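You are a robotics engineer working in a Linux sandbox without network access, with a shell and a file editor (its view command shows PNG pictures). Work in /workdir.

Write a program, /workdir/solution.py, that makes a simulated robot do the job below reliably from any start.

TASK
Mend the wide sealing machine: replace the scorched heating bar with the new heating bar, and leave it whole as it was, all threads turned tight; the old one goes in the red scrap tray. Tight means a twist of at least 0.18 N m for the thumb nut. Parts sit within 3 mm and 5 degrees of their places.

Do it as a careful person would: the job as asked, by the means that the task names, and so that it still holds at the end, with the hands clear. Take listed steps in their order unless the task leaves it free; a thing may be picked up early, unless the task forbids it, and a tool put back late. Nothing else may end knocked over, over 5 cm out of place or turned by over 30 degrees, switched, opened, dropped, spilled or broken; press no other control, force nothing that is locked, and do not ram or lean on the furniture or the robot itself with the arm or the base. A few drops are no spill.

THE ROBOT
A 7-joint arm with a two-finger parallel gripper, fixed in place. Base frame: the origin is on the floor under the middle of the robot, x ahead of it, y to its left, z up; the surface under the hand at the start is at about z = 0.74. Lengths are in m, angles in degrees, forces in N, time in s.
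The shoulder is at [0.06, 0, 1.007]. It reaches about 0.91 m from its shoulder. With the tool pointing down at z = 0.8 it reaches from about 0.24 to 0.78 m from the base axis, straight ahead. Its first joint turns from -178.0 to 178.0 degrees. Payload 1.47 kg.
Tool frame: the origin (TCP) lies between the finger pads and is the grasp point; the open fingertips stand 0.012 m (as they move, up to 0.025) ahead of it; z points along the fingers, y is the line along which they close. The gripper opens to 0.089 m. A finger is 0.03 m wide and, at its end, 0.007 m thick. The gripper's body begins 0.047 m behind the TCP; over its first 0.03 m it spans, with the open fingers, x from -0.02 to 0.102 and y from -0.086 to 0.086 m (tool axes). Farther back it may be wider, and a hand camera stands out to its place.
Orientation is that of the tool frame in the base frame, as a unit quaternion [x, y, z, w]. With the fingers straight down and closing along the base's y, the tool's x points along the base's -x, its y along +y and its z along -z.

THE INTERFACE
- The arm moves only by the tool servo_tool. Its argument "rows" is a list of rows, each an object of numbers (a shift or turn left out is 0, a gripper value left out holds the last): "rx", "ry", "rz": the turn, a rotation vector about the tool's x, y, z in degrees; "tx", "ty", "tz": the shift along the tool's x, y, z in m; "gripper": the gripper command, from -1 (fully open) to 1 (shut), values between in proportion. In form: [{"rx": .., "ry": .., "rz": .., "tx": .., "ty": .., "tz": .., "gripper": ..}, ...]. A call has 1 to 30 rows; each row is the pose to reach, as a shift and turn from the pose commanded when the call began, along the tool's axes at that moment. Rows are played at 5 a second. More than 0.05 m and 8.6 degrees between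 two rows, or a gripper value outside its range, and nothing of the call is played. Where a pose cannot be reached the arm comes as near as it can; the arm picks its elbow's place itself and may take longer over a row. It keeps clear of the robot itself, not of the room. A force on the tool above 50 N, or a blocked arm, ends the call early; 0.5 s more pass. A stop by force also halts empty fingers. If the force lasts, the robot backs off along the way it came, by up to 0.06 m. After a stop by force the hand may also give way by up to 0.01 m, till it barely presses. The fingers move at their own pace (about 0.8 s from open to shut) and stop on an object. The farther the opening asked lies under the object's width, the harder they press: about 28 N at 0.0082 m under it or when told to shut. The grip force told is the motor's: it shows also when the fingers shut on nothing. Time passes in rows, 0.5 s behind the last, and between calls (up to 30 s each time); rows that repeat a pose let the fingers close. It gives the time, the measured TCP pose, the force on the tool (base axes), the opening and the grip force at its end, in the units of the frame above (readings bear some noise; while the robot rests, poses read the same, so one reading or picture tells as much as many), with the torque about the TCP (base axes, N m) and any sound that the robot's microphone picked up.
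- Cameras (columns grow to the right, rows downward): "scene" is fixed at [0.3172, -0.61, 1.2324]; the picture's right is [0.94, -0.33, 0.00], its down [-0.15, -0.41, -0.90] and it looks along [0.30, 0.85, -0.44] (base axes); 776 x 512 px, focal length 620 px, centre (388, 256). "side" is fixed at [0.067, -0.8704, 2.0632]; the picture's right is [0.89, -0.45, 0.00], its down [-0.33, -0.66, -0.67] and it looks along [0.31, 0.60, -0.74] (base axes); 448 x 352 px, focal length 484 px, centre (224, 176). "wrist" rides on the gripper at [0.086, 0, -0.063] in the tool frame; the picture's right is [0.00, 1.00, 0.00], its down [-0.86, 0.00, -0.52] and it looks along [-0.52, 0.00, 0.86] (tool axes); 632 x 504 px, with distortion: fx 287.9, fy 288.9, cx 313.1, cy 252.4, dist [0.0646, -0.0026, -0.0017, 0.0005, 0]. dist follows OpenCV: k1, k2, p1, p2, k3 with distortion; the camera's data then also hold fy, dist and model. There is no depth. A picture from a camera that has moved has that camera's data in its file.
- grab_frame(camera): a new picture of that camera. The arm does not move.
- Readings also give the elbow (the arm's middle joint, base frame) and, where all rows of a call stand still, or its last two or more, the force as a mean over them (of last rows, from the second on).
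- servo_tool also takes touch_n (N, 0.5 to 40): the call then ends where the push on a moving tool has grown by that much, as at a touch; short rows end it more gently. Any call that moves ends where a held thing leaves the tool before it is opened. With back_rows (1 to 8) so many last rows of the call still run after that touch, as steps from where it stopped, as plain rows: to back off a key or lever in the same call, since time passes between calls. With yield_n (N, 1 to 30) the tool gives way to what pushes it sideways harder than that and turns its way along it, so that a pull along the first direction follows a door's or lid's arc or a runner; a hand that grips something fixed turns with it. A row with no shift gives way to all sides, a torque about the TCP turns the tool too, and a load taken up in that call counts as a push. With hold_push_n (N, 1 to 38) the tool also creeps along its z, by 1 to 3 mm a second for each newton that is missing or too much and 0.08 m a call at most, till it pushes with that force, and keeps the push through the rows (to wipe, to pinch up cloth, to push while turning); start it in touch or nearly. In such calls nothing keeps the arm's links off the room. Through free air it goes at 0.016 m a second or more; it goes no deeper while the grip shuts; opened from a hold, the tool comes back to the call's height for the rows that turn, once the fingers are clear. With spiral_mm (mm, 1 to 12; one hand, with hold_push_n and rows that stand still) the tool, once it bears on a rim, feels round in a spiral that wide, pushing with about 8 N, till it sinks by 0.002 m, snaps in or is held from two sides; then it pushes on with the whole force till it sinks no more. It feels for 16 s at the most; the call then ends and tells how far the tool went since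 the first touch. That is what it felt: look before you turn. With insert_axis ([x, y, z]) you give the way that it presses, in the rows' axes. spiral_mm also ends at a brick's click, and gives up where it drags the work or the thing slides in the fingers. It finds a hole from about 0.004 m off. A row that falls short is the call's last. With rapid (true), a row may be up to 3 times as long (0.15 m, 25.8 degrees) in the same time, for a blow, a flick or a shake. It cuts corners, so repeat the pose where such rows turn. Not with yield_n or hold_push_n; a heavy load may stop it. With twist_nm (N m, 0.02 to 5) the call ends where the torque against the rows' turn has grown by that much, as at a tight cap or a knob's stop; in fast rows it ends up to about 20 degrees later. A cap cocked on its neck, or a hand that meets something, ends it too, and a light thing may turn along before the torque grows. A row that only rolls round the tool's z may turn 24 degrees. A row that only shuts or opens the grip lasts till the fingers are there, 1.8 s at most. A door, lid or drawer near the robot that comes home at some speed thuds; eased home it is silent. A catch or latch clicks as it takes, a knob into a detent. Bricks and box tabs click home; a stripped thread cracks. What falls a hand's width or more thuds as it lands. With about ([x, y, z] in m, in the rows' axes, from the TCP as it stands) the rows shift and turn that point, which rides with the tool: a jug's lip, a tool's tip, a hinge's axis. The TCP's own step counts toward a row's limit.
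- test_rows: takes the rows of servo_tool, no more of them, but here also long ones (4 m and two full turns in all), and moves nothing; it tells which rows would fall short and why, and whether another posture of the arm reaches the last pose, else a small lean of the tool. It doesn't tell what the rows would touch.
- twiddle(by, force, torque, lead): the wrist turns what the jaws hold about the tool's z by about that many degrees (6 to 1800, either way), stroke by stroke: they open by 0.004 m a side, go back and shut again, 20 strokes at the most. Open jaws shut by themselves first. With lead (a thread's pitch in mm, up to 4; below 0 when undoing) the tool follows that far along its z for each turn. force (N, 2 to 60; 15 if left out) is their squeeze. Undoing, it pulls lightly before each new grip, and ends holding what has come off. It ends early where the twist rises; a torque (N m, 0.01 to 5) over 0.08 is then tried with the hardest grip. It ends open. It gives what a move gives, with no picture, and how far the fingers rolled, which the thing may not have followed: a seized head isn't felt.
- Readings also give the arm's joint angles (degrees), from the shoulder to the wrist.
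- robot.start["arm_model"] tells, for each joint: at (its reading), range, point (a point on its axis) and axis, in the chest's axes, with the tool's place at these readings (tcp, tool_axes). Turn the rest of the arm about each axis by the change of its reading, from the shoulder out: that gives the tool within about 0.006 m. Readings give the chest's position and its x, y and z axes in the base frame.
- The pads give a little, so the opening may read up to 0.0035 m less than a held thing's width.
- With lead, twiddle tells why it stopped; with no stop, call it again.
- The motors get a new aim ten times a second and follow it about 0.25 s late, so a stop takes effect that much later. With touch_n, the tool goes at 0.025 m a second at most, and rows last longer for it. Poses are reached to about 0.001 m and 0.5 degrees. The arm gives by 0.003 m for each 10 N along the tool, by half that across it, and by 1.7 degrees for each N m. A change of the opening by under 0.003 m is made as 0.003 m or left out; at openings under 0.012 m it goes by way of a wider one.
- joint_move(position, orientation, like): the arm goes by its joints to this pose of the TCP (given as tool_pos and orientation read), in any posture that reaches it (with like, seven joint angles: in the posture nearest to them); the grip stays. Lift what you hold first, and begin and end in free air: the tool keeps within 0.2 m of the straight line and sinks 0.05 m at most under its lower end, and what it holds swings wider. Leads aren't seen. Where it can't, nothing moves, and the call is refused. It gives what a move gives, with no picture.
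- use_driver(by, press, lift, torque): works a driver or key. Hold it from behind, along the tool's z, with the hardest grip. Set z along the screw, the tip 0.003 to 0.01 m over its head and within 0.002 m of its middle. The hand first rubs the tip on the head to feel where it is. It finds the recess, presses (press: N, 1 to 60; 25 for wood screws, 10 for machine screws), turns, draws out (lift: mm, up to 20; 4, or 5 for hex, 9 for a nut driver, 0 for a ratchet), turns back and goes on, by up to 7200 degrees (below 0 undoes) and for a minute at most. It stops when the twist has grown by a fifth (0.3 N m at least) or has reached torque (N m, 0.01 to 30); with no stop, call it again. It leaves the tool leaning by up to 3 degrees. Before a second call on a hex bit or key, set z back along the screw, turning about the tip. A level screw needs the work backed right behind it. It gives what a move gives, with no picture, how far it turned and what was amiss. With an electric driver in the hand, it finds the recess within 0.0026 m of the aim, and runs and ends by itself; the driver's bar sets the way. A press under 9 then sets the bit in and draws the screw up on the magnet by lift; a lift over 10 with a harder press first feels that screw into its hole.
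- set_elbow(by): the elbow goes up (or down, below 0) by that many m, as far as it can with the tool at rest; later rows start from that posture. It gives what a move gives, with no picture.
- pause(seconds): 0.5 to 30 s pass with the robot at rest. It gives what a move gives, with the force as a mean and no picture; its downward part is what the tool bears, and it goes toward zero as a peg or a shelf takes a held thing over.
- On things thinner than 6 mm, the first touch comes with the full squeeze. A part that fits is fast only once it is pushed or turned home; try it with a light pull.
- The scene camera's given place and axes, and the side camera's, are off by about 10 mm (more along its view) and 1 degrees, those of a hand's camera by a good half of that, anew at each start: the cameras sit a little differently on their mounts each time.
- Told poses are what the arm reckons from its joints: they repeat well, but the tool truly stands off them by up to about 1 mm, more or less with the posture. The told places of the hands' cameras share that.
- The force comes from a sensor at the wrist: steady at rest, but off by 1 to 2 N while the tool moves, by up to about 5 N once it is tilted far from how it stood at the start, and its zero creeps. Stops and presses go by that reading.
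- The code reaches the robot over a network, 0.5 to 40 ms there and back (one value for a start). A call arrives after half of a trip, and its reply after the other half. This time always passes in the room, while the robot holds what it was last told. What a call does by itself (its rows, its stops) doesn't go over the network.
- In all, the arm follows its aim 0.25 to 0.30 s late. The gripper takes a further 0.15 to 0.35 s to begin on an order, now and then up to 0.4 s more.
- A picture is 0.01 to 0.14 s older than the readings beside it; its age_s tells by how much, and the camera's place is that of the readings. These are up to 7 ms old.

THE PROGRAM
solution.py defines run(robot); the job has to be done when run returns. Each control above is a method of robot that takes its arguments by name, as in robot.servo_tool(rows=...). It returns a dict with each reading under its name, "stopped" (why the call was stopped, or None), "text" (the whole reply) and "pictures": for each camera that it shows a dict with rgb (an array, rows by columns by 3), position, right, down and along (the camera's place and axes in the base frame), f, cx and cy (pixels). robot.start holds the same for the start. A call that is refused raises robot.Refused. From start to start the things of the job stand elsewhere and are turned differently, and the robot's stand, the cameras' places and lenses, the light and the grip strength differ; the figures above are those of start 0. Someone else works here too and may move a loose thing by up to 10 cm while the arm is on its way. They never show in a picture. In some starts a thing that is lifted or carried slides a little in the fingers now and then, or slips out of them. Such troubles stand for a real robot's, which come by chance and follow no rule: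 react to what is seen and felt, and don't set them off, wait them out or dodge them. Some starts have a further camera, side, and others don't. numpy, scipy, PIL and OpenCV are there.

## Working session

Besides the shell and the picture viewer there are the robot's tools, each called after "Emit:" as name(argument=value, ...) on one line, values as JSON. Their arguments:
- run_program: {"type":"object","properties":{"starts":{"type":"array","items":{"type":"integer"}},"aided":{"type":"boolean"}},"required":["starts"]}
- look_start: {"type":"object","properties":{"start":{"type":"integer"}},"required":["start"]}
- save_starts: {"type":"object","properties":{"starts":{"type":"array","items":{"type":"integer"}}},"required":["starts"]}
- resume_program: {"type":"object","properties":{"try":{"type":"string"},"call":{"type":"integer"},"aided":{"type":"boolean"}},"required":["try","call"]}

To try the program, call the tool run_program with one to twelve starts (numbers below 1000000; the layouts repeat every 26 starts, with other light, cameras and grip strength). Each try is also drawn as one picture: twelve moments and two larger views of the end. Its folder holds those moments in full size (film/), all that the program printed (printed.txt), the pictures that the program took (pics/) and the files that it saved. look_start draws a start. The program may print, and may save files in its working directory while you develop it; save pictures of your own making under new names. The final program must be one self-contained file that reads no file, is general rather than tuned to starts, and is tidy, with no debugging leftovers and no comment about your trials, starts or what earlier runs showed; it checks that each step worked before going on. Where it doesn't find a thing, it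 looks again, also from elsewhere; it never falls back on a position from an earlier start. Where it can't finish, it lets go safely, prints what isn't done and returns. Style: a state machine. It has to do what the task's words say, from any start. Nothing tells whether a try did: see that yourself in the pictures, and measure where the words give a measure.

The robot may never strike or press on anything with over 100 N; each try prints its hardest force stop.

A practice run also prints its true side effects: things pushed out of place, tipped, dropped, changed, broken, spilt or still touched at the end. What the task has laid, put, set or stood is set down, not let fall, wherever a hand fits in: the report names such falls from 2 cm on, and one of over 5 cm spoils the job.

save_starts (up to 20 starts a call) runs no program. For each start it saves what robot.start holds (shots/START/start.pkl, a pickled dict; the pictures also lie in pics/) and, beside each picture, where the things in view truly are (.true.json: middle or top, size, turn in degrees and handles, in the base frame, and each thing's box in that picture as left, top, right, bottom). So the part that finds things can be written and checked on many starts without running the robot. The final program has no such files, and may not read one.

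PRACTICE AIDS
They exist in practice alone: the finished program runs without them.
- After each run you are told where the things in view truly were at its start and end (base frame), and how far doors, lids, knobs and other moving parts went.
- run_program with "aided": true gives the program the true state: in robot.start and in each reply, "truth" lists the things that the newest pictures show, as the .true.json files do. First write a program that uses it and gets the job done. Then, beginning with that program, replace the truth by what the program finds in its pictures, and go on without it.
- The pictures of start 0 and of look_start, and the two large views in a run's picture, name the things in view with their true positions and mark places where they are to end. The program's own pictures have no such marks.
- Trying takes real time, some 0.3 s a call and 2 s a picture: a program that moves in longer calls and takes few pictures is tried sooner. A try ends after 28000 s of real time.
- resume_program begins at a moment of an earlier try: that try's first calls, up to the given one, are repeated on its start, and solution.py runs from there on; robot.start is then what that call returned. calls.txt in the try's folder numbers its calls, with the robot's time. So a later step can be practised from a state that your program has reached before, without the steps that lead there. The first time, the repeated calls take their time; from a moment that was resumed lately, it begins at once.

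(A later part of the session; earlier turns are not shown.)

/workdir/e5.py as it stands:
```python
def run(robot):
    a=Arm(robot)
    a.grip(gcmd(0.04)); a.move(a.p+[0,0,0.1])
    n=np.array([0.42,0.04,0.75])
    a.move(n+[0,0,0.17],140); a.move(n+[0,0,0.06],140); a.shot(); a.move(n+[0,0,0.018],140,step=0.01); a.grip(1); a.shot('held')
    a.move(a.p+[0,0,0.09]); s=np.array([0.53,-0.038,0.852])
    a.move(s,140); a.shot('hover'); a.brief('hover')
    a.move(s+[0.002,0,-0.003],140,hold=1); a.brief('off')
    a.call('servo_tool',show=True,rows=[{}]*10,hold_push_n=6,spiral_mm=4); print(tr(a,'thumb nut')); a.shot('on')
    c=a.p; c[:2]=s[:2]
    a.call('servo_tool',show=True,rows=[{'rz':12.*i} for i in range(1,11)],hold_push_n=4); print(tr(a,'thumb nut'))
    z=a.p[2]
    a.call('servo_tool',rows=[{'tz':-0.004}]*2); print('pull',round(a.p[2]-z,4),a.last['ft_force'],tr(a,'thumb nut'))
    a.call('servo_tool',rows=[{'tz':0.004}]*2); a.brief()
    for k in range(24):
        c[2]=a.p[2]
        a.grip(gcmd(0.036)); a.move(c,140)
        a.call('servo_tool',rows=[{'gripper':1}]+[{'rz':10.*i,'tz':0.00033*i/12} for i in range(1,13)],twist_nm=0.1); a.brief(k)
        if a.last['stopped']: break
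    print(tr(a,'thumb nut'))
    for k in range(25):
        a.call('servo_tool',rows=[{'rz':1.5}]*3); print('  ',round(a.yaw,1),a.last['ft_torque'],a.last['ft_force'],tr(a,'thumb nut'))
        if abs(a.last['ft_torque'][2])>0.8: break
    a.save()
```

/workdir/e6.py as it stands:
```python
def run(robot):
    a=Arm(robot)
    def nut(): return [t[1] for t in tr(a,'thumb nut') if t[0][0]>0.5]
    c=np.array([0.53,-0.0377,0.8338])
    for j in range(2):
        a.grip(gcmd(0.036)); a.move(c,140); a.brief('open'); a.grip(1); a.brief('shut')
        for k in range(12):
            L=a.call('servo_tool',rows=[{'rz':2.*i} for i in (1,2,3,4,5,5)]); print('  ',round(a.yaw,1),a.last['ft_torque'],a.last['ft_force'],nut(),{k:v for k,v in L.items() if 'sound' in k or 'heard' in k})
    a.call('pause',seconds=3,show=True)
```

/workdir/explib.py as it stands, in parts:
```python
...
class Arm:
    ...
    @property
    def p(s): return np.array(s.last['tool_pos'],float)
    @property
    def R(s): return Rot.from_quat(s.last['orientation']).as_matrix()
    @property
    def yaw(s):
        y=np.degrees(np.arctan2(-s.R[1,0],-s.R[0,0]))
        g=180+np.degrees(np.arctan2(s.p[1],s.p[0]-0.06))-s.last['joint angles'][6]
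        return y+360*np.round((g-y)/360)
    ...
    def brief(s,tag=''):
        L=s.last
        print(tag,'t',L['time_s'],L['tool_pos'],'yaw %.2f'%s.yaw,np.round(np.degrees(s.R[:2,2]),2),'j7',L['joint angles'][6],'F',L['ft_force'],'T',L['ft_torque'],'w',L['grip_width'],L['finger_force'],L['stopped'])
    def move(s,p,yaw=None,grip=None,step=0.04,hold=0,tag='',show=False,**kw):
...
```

```bash
mkdir -p /workdir/src; cd /workdir/src; cat > a_base.py <<'E'
"""Replace the scorched heating bar of the wide sealing machine.

A state machine: find the machine, calibrate the hand camera on its thumb nuts, undo and park the nuts,
lay the old bar in the scrap tray, set the new bar on the studs, run the nuts down tight, inspect.
Lengths are in m, angles in degrees, forces in N, all in the base frame unless said otherwise.
"""
from dataclasses import dataclass, field, replace

import cv2
import numpy as np
from scipy.ndimage import gaussian_filter1d
from scipy.optimize import least_squares
from scipy.spatial.transform import Rotation

UP = np.array([0.0, 0.0, 1.0])
TABLE_GUESS = 0.74

# The parts.
BAR_LENGTH, BAR_WIDTH, BAR_HEIGHT = 0.260, 0.024, 0.012
HOLE_OFFSET, HOLE_RADIUS, SLEEVE_OFFSET = 0.118, 0.0037, 0.100
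NUT_RADIUS, NUT_HEIGHT, BORE_RADIUS = 0.0135, 0.020, 0.0032
PITCH = 0.001
TRAY_LENGTH, TRAY_WIDTH, TRAY_RIM, TRAY_FLOOR = 0.300, 0.100, 0.028, 0.004

# Heights on the machine, over the table.
DECK, SEAT, STUD_TIP, NUT_TOP, PRESS_TOP = 0.050, 0.055, 0.079, 0.087, 0.190

# The robot.
SHOULDER = np.array([0.06, 0.0, 1.007])
FULL_OPENING = 0.089
FINGERTIP = 0.025
WRIST_LIMIT = 163.0
REACH = 0.765

# The way of working.
NUT_GRIP = 0.0095            # TCP over the top of a held nut
BAR_GRIP = 0.0155            # TCP over the top of a held bar
BAR_OFFSET = 0.032           # grip this far from the bar's middle: one hole is then under the camera
NUT_OPENING, BAR_OPENING = 0.037, 0.033
TIGHT = 0.32                 # N m


class Failed(Exception):
    """A step can't be finished."""


class Dropped(Exception):
    """The held thing has left the fingers."""


def unit(vector):
    return vector / np.linalg.norm(vector)


def level(angle):
    """The level unit vector with this heading."""
    return np.array([np.cos(np.radians(angle)), np.sin(np.radians(angle)), 0.0])


def heading(vector):
    return np.degrees(np.arctan2(vector[1], vector[0]))


def wrap(angle):
    return (angle + 180.0) % 360.0 - 180.0


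def gap(a, b):
    """The level distance between two points."""
    return float(np.linalg.norm((np.asarray(a) - b)[:2]))


def turn_matrix(vector):
    return Rotation.from_rotvec(vector, degrees=True).as_matrix()


def turn_vector(matrix):
    return Rotation.from_matrix(matrix).as_rotvec(degrees=True)


def wrist_angle(position, yaw):
    """Roughly the last joint's angle with the fingers down at this place and yaw."""
    return 180.0 + heading(position - SHOULDER) - yaw


# ---------------------------------------------------------------------------------------------- the arm

@dataclass(frozen=True)
class Pose:
    """A tool pose: fingers down, turned by yaw (unwrapped; at 0 the camera is on the robot's side), then leant."""
    position: np.ndarray
    yaw: float
    lean: np.ndarray = field(default_factory=lambda: np.zeros(3))

    @classmethod
    def from_axes(cls, position, axes, near_yaw):
        normal = np.cross(-UP, axes[:, 2])
        sine = np.linalg.norm(normal)
        lean = normal / max(sine, 1e-12) * np.degrees(np.arctan2(sine, -axes[2, 2]))
        yaw = heading(-(turn_matrix(-lean) @ axes)[:, 0])
        return cls(np.array(position, float), near_yaw + wrap(yaw - near_yaw), lean)

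    @property
    def axes(self):
        return turn_matrix(self.lean) @ turn_matrix(UP * self.yaw) @ np.diag([-1.0, 1.0, -1.0])

    def shifted(self, shift):
        return replace(self, position=self.position + shift)

    def at_height(self, z):
        return self.shifted(UP * (z - self.position[2]))

    def turned(self, rotation, about):
        """The pose after a turn (rotation vector) about a point."""
        matrix = turn_matrix(rotation)
        return Pose.from_axes(about + matrix @ (self.position - about), matrix @ self.axes, self.yaw + rotation[2])

    def towards(self, other, share):
        return Pose(self.position + share * (other.position - self.position),
                    self.yaw + share * (other.yaw - self.yaw), self.lean + share * (other.lean - self.lean))


class Arm:
    """Moves in base-frame poses, and keeps track of the pose that the robot was last told."""

    def __init__(self, robot):
        self.robot = robot
        self.reply = robot.start
        self.aim = self.pose
        self.holding = False

    @property
    def pose(self):
        position = np.array(self.reply["tool_pos"], float)
        near_yaw = wrist_angle(position, self.reply["joint angles"][6])
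        return Pose.from_axes(position, Rotation.from_quat(self.reply["orientation"]).as_matrix(), near_yaw)

    @property
    def force(self):
        return np.array(self.reply["ft_force"], float)

    @property
    def torque(self):
        return np.array(self.reply["ft_torque"], float)

    @property
    def opening(self):
        return self.reply["grip_width"]

    def play(self, steps, **options):
        """Plays (pose, opening or None) steps as the rows of one call; returns why it stopped, or None."""
        axes = self.aim.axes
        rows = []
        for pose, opening in steps:
            values = np.r_[axes.T @ (pose.position - self.aim.position), turn_vector(axes.T @ pose.axes)]
            rows.append(dict(zip(("tx", "ty", "tz", "rx", "ry", "rz"), np.round(values, 6).tolist())))
            if opening is not None:
                rows[-1]["gripper"] = float(np.clip(1.0 - 2.0 * opening / FULL_OPENING, -1.0, 1.0))
        self.reply = self.robot.servo_tool(rows=rows, **options)
        stopped = self.reply["stopped"]
        self.aim = steps[-1][0]
        if stopped or "hold_push_n" in options or np.linalg.norm(self.aim.position - self.pose.position) > 0.015:
            self.aim = self.pose
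        if self.holding and (self.opening < 0.008 or "left the tool" in (stopped or "")):
            self.holding = False
            raise Dropped()
        return stopped

    def glide(self, goal, step=0.04, opening=None, rest=1, **options):
        """A straight move, in as many calls as it takes; returns why it stopped, or None."""
        start = self.aim
        turn = abs(goal.yaw - start.yaw) + np.linalg.norm(goal.lean - start.lean)
        count = int(max(1, np.ceil(np.linalg.norm(goal.position - start.position) / step), np.ceil(turn / 8.0)))
        steps = [(start.towards(goal, (i + 1) / count), opening) for i in range(count)] + [(goal, opening)] * rest
        for first in range(0, len(steps), 30):
            stopped = self.play(steps[first:first + 30], **options)
            if stopped:
                return stopped
        return None

    def go(self, goal, step=0.04, opening=None):
        """A move through free air that has to arrive."""
        for _ in range(2):
            stopped = self.glide(goal, step, opening)
            if np.linalg.norm(self.pose.position - goal.position) < 0.004 and abs(self.pose.yaw - goal.yaw) < 3:
                self.aim = self.aim.towards(self.pose, 0.3)
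                return
            if stopped and "force" in stopped:
                break
        raise Failed(f"the arm didn't get to {np.round(goal.position, 3)} ({stopped})")

    def travel(self, goal, height, step=0.04, opening=None):
        """Up to a height, across, and down to the goal."""
        height = max(height, goal.position[2])
        if self.aim.position[2] < height - 0.003:
            self.go(self.aim.at_height(height), step)
        self.go(goal.at_height(height), step, opening)
        if height > goal.position[2] + 0.001:
            self.go(goal, step)

    def feel_to(self, goal, force, slack=0.0015):
        """A slow move that ends at a touch; tells whether the goal was reached."""
        for _ in range(3):
            before = self.pose.position
            stopped = self.glide(goal, step=0.004, touch_n=force)
            if not stopped or np.linalg.norm(self.pose.position - goal.position) < slack:
                return True
            if np.linalg.norm(self.pose.position - before) < 0.001:
                break
        return False

    def shut(self):
        self.play([(self.aim, 0.0), (self.aim, None)])
        return self.opening

    def release(self, opening):
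        self.holding = False
        self.play([(self.aim, opening), (self.aim, None)])

E
cat > b_vision.py <<'E'

# ---------------------------------------------------------------------------------------------- pictures

class View:
    """A picture with its camera; mount is the camera's shift and turn from its told place, in its own axes."""

    def __init__(self, picture, mount, table_colour=None):
        self.rgb = np.asarray(picture["rgb"], np.float32)
        self.focal = np.array([picture["f"], picture.get("fy", picture["f"])], float)
        self.centre = np.array([picture["cx"], picture["cy"]], float)
        self.distortion = np.array(picture.get("dist", np.zeros(5)), float)
        self.told_position = np.array(picture["position"], float)
        self.told_axes = Rotation.from_matrix(np.c_[picture["right"], picture["down"], picture["along"]]).as_matrix()
        self.table_colour = self.commonest_green() if table_colour is None else table_colour
        self.remount(mount)

    def remount(self, mount):
        self.position = self.told_position + self.told_axes @ mount[:3]
        self.axes = self.told_axes @ turn_matrix(mount[3:])
        return self

    def commonest_green(self):
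        pixels = cv2.resize(self.rgb, None, fx=0.125, fy=0.125, interpolation=cv2.INTER_AREA).reshape(-1, 3) + 1.0
        bright = pixels[pixels[:, 1] > 0.65 * np.percentile(pixels[:, 1], 90)]
        greenness = np.log(bright[:, 1] ** 2 / bright[:, 0] / bright[:, 2])
        return np.median(bright[greenness > np.percentile(greenness, 85) - 0.06], axis=0)

    def project(self, points):
        local = (points - self.position) @ self.axes
        x, y = np.moveaxis(local[..., :2] / np.maximum(local[..., 2:], 1e-3), -1, 0)
        k1, k2, p1, p2, k3 = self.distortion
        r2 = np.minimum(x * x + y * y, 3.0)
        gain = 1 + r2 * (k1 + r2 * (k2 + r2 * k3))
        bent = np.stack([x * gain + 2 * p1 * x * y + p2 * (r2 + 2 * x * x),
                         y * gain + p1 * (r2 + 2 * y * y) + 2 * p2 * x * y], axis=-1)
        return bent * self.focal + self.centre

    def sample(self, points):
        """The colours at a grid of points, and which of them are in the picture."""
        pixels = self.project(points).astype(np.float32)
        inside = ((pixels >= 0) & (pixels <= np.array(self.rgb.shape[1::-1]) - 1)).all(axis=-1)
        return cv2.remap(self.rgb, pixels[..., 0], pixels[..., 1], cv2.INTER_LINEAR), inside


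class Patch:
    """A view redrawn to scale on a plane, with its colours told against the table's."""

    def __init__(self, view, centre, half, grain, axes=np.eye(3), blur=0.001):
        columns, rows = (np.arange(-round(h / grain), round(h / grain) + 1) * grain for h in np.broadcast_to(half, 2))
        self.grain = grain
        self.points = centre + columns[None, :, None] * axes[:, 0] + rows[:, None, None] * axes[:, 1]
        self.rgb, self.seen = view.sample(self.points)
        logs = np.log((cv2.GaussianBlur(self.rgb, (0, 0), blur / grain) + 1.0) / view.table_colour)
        self.light = logs[..., 1]
        self.red = logs[..., 0] - logs[..., 1]
        self.blue = logs[..., 2] - logs[..., 1]

    def shows(self, material):
        light, red, blue = self.light, self.red, self.blue
        tests = {
            "table": lambda: (light > -0.6) & (abs(red) < 0.075) & (abs(blue + 0.02) < 0.08),
            "nut": lambda: (light < -0.42) & (light > -1.7) & (abs(red - 0.08) < 0.1) & (blue > -0.03),
            "gold": lambda: (light > -0.6) & (red > 0.18) & (red < 0.48) & (blue < -0.16),
            "scorched": lambda: (light < -0.45) & (red > 0.15) & (red < 0.6),
            "silver": lambda: (light > -0.5) & (abs(red - 0.12) < 0.07) & (abs(blue - 0.08) < 0.09),
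            "cream": lambda: (light > -0.35) & (abs(red - 0.15) < 0.06) & (abs(blue - 0.02) < 0.06),
            "red": lambda: (red > 0.62) & (light > -1.6),
        }
        return (tests[material]() & self.seen).astype(np.float32)

    def ring_mean(self, image, inner, outer):
        """The mean of an image over a ring round each point."""
        span = np.arange(-int(outer / self.grain), int(outer / self.grain) + 1) * self.grain
        radius = np.hypot(*np.meshgrid(span, span))
        kernel = ((radius >= inner) & (radius <= outer)).astype(np.float32)
        return cv2.filter2D(image.astype(np.float32), -1, kernel / kernel.sum(), borderType=cv2.BORDER_CONSTANT)

    def peaks(self, score, least, apart, most):
        """The points of the highest scores, best first."""
        score, found = score.copy(), []
        while len(found) < most and score.max() > least:
            found.append(self.points[np.unravel_index(score.argmax(), score.shape)])
            score[np.linalg.norm(self.points - found[-1], axis=-1) < apart] = -np.inf
        return found


def hole_shade(rgb):
    """Brightness in which a hole is dark, also where a brass stud shows in it."""
    return np.maximum(rgb[..., 2] - 1.5 * np.maximum(rgb[..., 0] - 1.45 * rgb[..., 2], 0.0), 0.0)


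def find_hole(view, near, search, radius, face, axes=np.eye(3)):
    """The middle of a hole in a face of the given material, looked for in the plane through a point."""
    patch = Patch(view, near, search + 3 * radius, 0.0004, axes, blur=0.0006)
    shade = hole_shade(patch.rgb)
    rim = patch.ring_mean(shade, 1.4 * radius, 2.6 * radius)
    depth = 1.0 - patch.ring_mean(shade, 0.0, 0.9 * radius) / (rim + 1.0)
    score = depth * (patch.ring_mean(patch.shows(face), 1.6 * radius, 2.6 * radius) > 0.7)
    score[(np.linalg.norm(patch.points - near, axis=-1) > search) | (patch.ring_mean(patch.seen, 0, 1.3 * radius) < 0.999)] = 0
    found = patch.peaks(score, 0.25, radius, 1)
    if not found:
        return None
    centre = found[0]
    for _ in range(3):
        patch = Patch(view, centre, 2 * radius, 0.0002, axes)
        shade, distance = hole_shade(patch.rgb), np.linalg.norm(patch.points - centre, axis=-1)
        bright = np.median(shade[patch.seen & (distance > 1.4 * radius) & (distance < 2 * radius)])
        dark = np.percentile(shade[distance < 0.8 * radius], 75)
        weight = np.clip(((bright - shade) / max(bright - dark, 1.0) - 0.3) / 0.4, 0, 1) * (distance < 1.5 * radius) * patch.seen
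        if not 0.55 < np.sqrt(weight.sum() / np.pi) * patch.grain / radius < 1.35:
            return None
        centre = np.tensordot(weight, patch.points, 2) / weight.sum()
    return centre


def dark_knobs(view, centre, half):
    """Places in a level plane where something dark of a nut's size stands alone."""
    patch = Patch(view, centre, half, 0.0015, blur=0.0015)
    dark = patch.shows("nut")
    score = patch.ring_mean(dark, 0.0, 0.011) - 1.5 * patch.ring_mean(dark, 0.024, 0.032)
    return patch.peaks(score, 0.45, 0.025, 12)


@dataclass(frozen=True)
class Machine:
    """The machine, told by the tops of its two nuts; seen from its front, the first is the right one."""
    tops: np.ndarray

    @property
    def table(self):
        return self.tops[:, 2].mean() - NUT_TOP

    @property
    def along(self):
        return level(heading(self.tops[1] - self.tops[0]))

    @property
    def back(self):
        return np.cross(self.along, UP)

    @property
    def yaw(self):
        return heading(self.back)

    def point(self, back, along, height):
        """A point from its distances behind and along the heating bar's middle and over the table."""
        return self.tops.mean(axis=0) + back * self.back + along * self.along + (height - NUT_TOP) * UP

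    def local(self, point):
        offset = point - self.point(0, 0, 0)
        return np.array([offset @ self.back, offset @ self.along, offset[2]])

    def stud(self, index, height):
        return np.r_[self.tops[index, :2], self.table + height]


def find_machine(view):
    """Two nuts with the scorched bar between them and the cream deck behind."""
    knobs = dark_knobs(view, np.r_[view.position[:2] + 0.3 * view.axes[:2, 2], TABLE_GUESS + NUT_TOP], 0.42)
    best, best_score = None, 0.35
    for first in knobs:
        for second in knobs:
            if abs(gap(first, second) - 2 * HOLE_OFFSET) > 0.025:
                continue
            machine = Machine(np.array([first, second]))
            axes = np.c_[machine.along, machine.back, UP]
            bar = Patch(view, machine.point(0, 0, SEAT + BAR_HEIGHT), (0.085, 0.008), 0.002, axes)
            deck = Patch(view, machine.point(0.055, 0, DECK), (0.11, 0.02), 0.002, axes)
            score = bar.shows("scorched").mean() * deck.shows("cream").mean()
            if score > best_score:
                best, best_score = machine, score
    return best


def adjust(sightings, mount, tops):
    """The camera's mount and the nuts' tops that best explain the (view, nut, pixel) sightings."""
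    def misfit(values):
        points = values[6:].reshape(2, 3)
        pixels = [view.remount(values[:6]).project(points[nut]) - pixel for view, nut, pixel in sightings]
        span = points[1] - points[0]
        return np.r_[np.concatenate(pixels) / 0.4, values[:3] / 0.006, values[3:6] / 0.7,
                     (np.linalg.norm(span) - 2 * HOLE_OFFSET) / 0.0005, span[2] / 0.0005,
                     (points[:, 2].mean() - TABLE_GUESS - NUT_TOP) / 0.01]

    fit = least_squares(misfit, np.r_[mount, tops.ravel()], loss="soft_l1", x_scale=[0.001] * 3 + [0.1] * 3 + [0.001] * 6)
    errors = np.linalg.norm(fit.fun[:2 * len(sightings)].reshape(-1, 2), axis=1) * 0.4
    return fit.x[:6], fit.x[6:].reshape(2, 3), errors


@dataclass(frozen=True)
class Bar:
    """A bar, told by the middle of its top face and its axes: along, across, out of that face."""
    centre: np.ndarray
    axes: np.ndarray

    @classmethod
    def lying(cls, centre, direction, normal=UP):
        along = unit(direction)
        across = unit(np.cross(normal, along))
        return cls(centre, np.c_[along, across, np.cross(along, across)])

    def point(self, along, across=0.0, out=0.0):
        return self.centre + self.axes @ np.array([along, across, out])

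    def reversed(self):
        return Bar(self.centre, self.axes * [-1.0, -1.0, 1.0])

    def carried(self, before, after):
        """The bar after the tool that holds it has gone from one pose to another."""
        matrix = after.axes @ before.axes.T
        return Bar(after.position + matrix @ (self.centre - before.position), matrix @ self.axes)

    def distance(self, other):
        """How far apart two bars lie, at the worse of their holes."""
        return max(np.linalg.norm(self.point(s) - other.point(s)) for s in (-HOLE_OFFSET, HOLE_OFFSET))


def find_bars(view, centre, half, sleeve):
    """Bars with a sleeve of the given material and two silver ends, lying about in the plane through a point."""
    patch = Patch(view, centre, half, 0.003, blur=0.002)
    band, silver = patch.shows(sleeve), patch.shows("silver")
    x, y = np.meshgrid(*[np.arange(-46, 47) * patch.grain] * 2)
    best, angles = np.zeros_like(band), np.zeros_like(band)

    def mean(image, region):
        return cv2.filter2D(image, -1, region.astype(np.float32) / region.sum(), borderType=cv2.BORDER_CONSTANT)

    for angle in range(0, 180, 3):
        dx, dy, _ = level(angle)
        along, across = abs(x * dx + y * dy), abs(y * dx - x * dy)
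        inner = mean(band, (along < 0.097) & (across < 0.009))
        flanks = mean(band, (along < 0.1) & (across > 0.02) & (across < 0.032))
        ends = mean(silver, (along > 0.104) & (along < 0.128) & (across < 0.009))
        score = (inner - flanks) * (0.5 + ends)
        angles[score > best] = angle
        best = np.maximum(best, score)
    bars = []
    for middle in patch.peaks(best, 0.4, 0.05, 4):
        direction = level(angles[(patch.points == middle).all(axis=-1)][0])
        holes = [find_hole(view, middle + s * direction, 0.022, HOLE_RADIUS, "silver") for s in (-HOLE_OFFSET, HOLE_OFFSET)]
        found = [hole for hole in holes if hole is not None]
        if len(found) == 2 and abs(gap(*holes) / (2 * HOLE_OFFSET) - 1) < 0.12:
            bars.insert(0, Bar.lying((holes[0] + holes[1]) / 2, holes[1] - holes[0]))
        elif len(found) == 1:
            bars.append(Bar.lying(middle, direction))
    return bars


def bar_edges(view, bar, search):
    """Points on the two long edges of a bar's top face, each with its side."""
    patch = Patch(view, bar.centre, (0.1275, BAR_WIDTH / 2 + search + 0.002), 0.00025, bar.axes)
    across = (patch.points[:, 0] - bar.centre) @ bar.axes[:, 1]
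    points, sides = [], []
    for first in range(0, patch.rgb.shape[1] - 19, 20):
        strip = slice(first, first + 20)
        if not patch.seen[:, strip].all():
            continue
        middle = patch.points[:, strip].mean(axis=1)
        pixel = ((middle[0] - view.position) @ view.axes[:, 2]) / view.focal[0] / patch.grain
        slope = np.linalg.norm(gaussian_filter1d(patch.rgb[:, strip].mean(axis=1), 0.7 * pixel, axis=0, order=1), axis=1) * pixel
        for side in (-1, 1):
            window = np.flatnonzero(abs(across - side * BAR_WIDTH / 2) < search)
            k = window[slope[window].argmax()]
            if k in (window[0], window[-1]) or slope[k] < 6:
                continue
            shift = 0.5 * (slope[k - 1] - slope[k + 1]) / min(slope[k - 1] - 2 * slope[k] + slope[k + 1], -1e-6)
            points.append(middle[k] + shift * patch.grain * bar.axes[:, 1])
            sides.append(side)
    return np.array(points).reshape(-1, 3), np.array(sides)


def fit_bar(view, guess, search=0.012):
    """The pose of a bar that the camera sees lengthwise from above, from its holes and long edges; or None."""
    bar = guess
    for reach, band in ((search, 0.005), (0.005, 0.003), (0.003, 0.0015)):
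        holes = {s: find_hole(view, bar.point(s), reach, HOLE_RADIUS, "silver", bar.axes) for s in (-HOLE_OFFSET, HOLE_OFFSET)}
        holes = {s: hole for s, hole in holes.items() if hole is not None}
        if not holes:
            return None
        if len(holes) == 2:
            ends = list(holes.values())
            bar = Bar.lying((ends[0] + ends[1]) / 2, ends[1] - ends[0], bar.axes[:, 2])
        else:
            bar = Bar(bar.centre + sum(hole - bar.point(s) for s, hole in holes.items()), bar.axes)
        points, sides = bar_edges(view, bar, band)
        if len(points) < 24:
            return None
        rays = points - view.position
        rays /= np.linalg.norm(rays, axis=1, keepdims=True)

        def moved(values):
            return Bar(bar.centre + values[:3], bar.axes @ turn_matrix([0.0, values[3], values[4]]))

        def misfit(values):
            trial = moved(values)
            planes = np.array([unit(np.cross(trial.axes[:, 0], trial.point(0, side * BAR_WIDTH / 2) - view.position)) for side in (-1, 1)])
            edges = (rays * planes[(sides > 0).astype(int)]).sum(axis=1) * view.focal[0]
            spots = [2.0 * (view.project(trial.point(s)) - view.project(hole)) for s, hole in holes.items()]
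            return np.r_[edges, np.concatenate(spots), values[:3] / 0.1, values[3:] / 30.0]

        scale = [0.001] * 3 + [0.3] * 2
        fit = least_squares(misfit, np.zeros(5), loss="soft_l1", f_scale=0.5, x_scale=scale)
        fit = least_squares(misfit, fit.x, loss="cauchy", f_scale=0.4, x_scale=scale)
        bar = moved(fit.x)
    good = abs(fit.fun[:len(points)]) < 0.6
    return bar if min(good[sides < 0].sum(), good[sides > 0].sum()) >= 14 and good.mean() > 0.55 else None


def find_tray(view, centre, half):
    """The middle of the red tray's rim and the direction of its length; or None."""
    patch = Patch(view, centre, half, 0.002)
    red = cv2.morphologyEx(patch.shows("red").astype(np.uint8), cv2.MORPH_OPEN, np.ones((3, 3), np.uint8))
    joined = cv2.morphologyEx(red, cv2.MORPH_CLOSE, np.ones((7, 7), np.uint8))
    for outline in sorted(cv2.findContours(joined, cv2.RETR_EXTERNAL, cv2.CHAIN_APPROX_SIMPLE)[0], key=cv2.contourArea)[:-4:-1]:
        (column, row), size, angle = cv2.minAreaRect(outline)
        length, width = max(size) * patch.grain, min(size) * patch.grain
        if abs(length - TRAY_LENGTH) < 0.02 and abs(width - TRAY_WIDTH) < 0.02:
            return patch.points[0, 0] + np.array([column, row, 0.0]) * patch.grain, level(angle + 90.0 * (size[1] > size[0]))
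    return None

E
cd ..; cat src/a_base.py src/b_vision.py > lib.py; cat > t1.py <<'E'
from lib import *
import pickle,json,time
for s in range(40):
    d=pickle.load(open(f'shots/{s}/start.pkl','rb')); v=View(d['pictures']['wrist'],np.zeros(6))
    th=json.load(open(f'shots/{s}/pics/000_wrist.true.json'))['things']
    T=lambda n:[np.array(t['centre']) for t in th if t['name']==n]
    t0=time.time(); m=find_machine(v); t1=time.time()
    b=find_bars(v,np.array([0.58,-0.1,0.757]),0.4,'gold'); t2=time.time()
    tr=find_tray(v,np.array([0.58,0.2,0.768]),0.4)
    print(s,np.round(v.table_colour),'M',None if m is None else (np.round((m.point(0,0,0)-T('scorched heating bar')[0])[:2]*1000),round(m.yaw,1)),'B',[np.round((x.centre-T('new heating bar')[0])[:2]*1000) for x in b],'T',None if tr is None else (np.round((tr[0]-T('scorched heating bar')[0]-[0.06,0.27,0])[:2]*1000),round(heading(tr[1]))),round(t1-t0,1),round(t2-t1,1))
E
python3 t1.py 2>&1 | sed 's/array//g; s/np.float64//g'
```

```text
0 [140. 154. 134.] M (([-10.,   7.]), (-0.0)) B [([-6.,  8.])] T (([-4.,  0.]), 180) 0.2 0.5
1 [164. 184. 171.] M None B [([5., 9.])] T None 0.2 0.6
2 [169. 192. 181.] M None B [] T (([ 0., -7.]), 179) 0.1 0.5
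3 [131. 149. 137.] M (([-5., -5.]), (-1.8)) B [([5., 1.]), ([219., 128.])] T None 0.2 0.6
4 [159. 174. 153.] M None B [([-0.,  1.])] T None 0.2 0.6
5 [155. 169. 154.] M (([-1.,  5.]), (1.1)) B [([4., 4.])] T (([3., 3.]), 180) 0.2 0.6
6 [161. 179. 160.] M (([ -4., -11.]), (-0.0)) B [([ 1., -5.]), ([192.,  79.])] T (([ -0., -20.]), 180) 0.2 0.6
7 [138. 156. 140.] M None B [([-25.,  -1.])] T (([-8.,  5.]), 180) 0.1 0.6
8 [166. 192. 177.] M None B [([  5., -26.])] T (([-17., -14.]), 180) 0.1 0.6
9 [152. 173. 160.] M None B [([-8.,  9.])] T (([-19.,  -1.]), 180) 0.1 0.6
10 [178. 206. 186.] M (([-4.,  3.]), (-0.0)) B [([-3.,  8.]), ([120., 217.])] T (([3., 2.]), 0) 0.2 0.6
11 [191. 201. 168.] M None B [] T (([-10., -10.]), 180) 0.1 0.6
12 [162. 178. 155.] M (([-13.,  -5.]), (-0.4)) B [([-8.,  2.]), ([ 21., -61.])] T None 0.2 0.6
13 [162. 184. 169.] M (([ 0., -1.]), (-0.7)) B [([3., 3.])] T None 0.2 0.6
14 [172. 185. 165.] M (([-12.,  -1.]), (0.4)) B [] T (([-10.,  -5.]), 180) 0.1 0.6
15 [161. 176. 157.] M (([-7., -8.]), (-0.4)) B [([-0.,  2.]), ([359.,  69.])] T (([ -4., -15.]), 0) 0.2 0.6
16 [123. 136. 120.] M None B [] T (([-12.,   3.]), 180) 0.1 0.6
17 [182. 206. 186.] M (([-5., -5.]), (-0.4)) B [([ 4., -2.]), ([184., 171.])] T (([-0., -6.]), 0) 0.2 0.6
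18 [166. 182. 163.] M (([-2.,  5.]), (-0.0)) B [([-6., 16.])] T (([ 3., -2.]), 0) 0.1 0.6
19 [166. 183. 164.] M (([ 8., -6.]), (2.8)) B [([ 14., -11.]), ([74., -9.]), ([251., 261.])] T (([10., -0.]), 180) 0.1 0.6
20 [142. 163. 156.] M (([ 12., -10.]), (1.1)) B [] T None 0.1 0.6
21 [162. 174. 154.] M (([-2.,  4.]), (0.4)) B [([ 11., -12.])] T (([-5., -2.]), 1) 0.1 0.6
22 [159. 182. 167.] M (([-7., -4.]), (0.7)) B [] T (([  2., -12.]), 179) 0.1 0.6
23 [157. 177. 157.] M None B [([ 2., -1.])] T None 0.2 0.6
24 [150. 170. 149.] M (([-10.,  -7.]), (-0.4)) B [([-3., -3.]), ([262., 243.]), ([262., 192.])] T (([ -6., -16.]), 0) 0.2 0.6
25 [165. 186. 170.] M None B [([-7.,  2.]), ([266., 284.])] T (([-20.,   2.]), 0) 0.2 0.6
26 [157. 181. 172.] M (([-25.,   4.]), (-0.0)) B [([-16.,   6.])] T (([-19.,  -7.]), 180) 0.2 0.6
27 [149. 163. 140.] M (([-4., -6.]), (-1.1)) B [([ 7., -3.])] T None 0.2 0.6
28 [189. 207. 190.] M (([-7.,  8.]), (2.9)) B [] T (([-6.,  4.]), 180) 0.2 0.5
29 [156. 180. 174.] M (([-10.,   7.]), (-0.0)) B [] T (([-6., -7.]), 180) 0.1 0.6
30 [113. 130. 117.] M (([-11.,  10.]), (0.4)) B [([1., 8.])] T (([-5.,  1.]), 180) 0.2 0.6
31 [141. 155. 138.] M (([-18.,  -8.]), (-0.7)) B [([-16.,  -5.])] T (([-12., -10.]), 179) 0.2 0.6
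32 [160. 176. 152.] M (([-14., -10.]), (-1.5)) B [([-8., -4.])] T None 0.2 0.6
33 [157. 167. 147.] M (([-22.,   3.]), (0.4)) B [([-10.,  -4.])] T (([-18.,  -1.]), 180) 0.2 0.6
34 [138. 160. 146.] M (([-2.,  5.]), (0.4)) B [([14.,  6.])] T None 0.2 0.6
35 [180. 185. 157.] M (([-5., -3.]), (-1.8)) B [([-2., -3.]), ([232., 321.])] T (([ -1., -12.]), 179) 0.1 0.6
36 [163. 172. 146.] M (([-7., 17.]), (-0.0)) B [([114., 205.])] T (([-3., 10.]), 180) 0.1 0.6
37 [163. 188. 170.] M (([ -9., -10.]), (-1.5)) B [([-0., -7.])] T (([ 32., -60.]), 27) 0.2 0.6
38 [135. 153. 133.] M (([-10., -12.]), (-1.5)) B [([-1., -8.])] T (([ -5., -22.]), 180) 0.2 0.7
39 [177. 208. 192.] M (([-18.,   1.]), (-0.8)) B [([-18.,  16.])] T (([-12.,  -6.]), 179) 0.2 0.7
```

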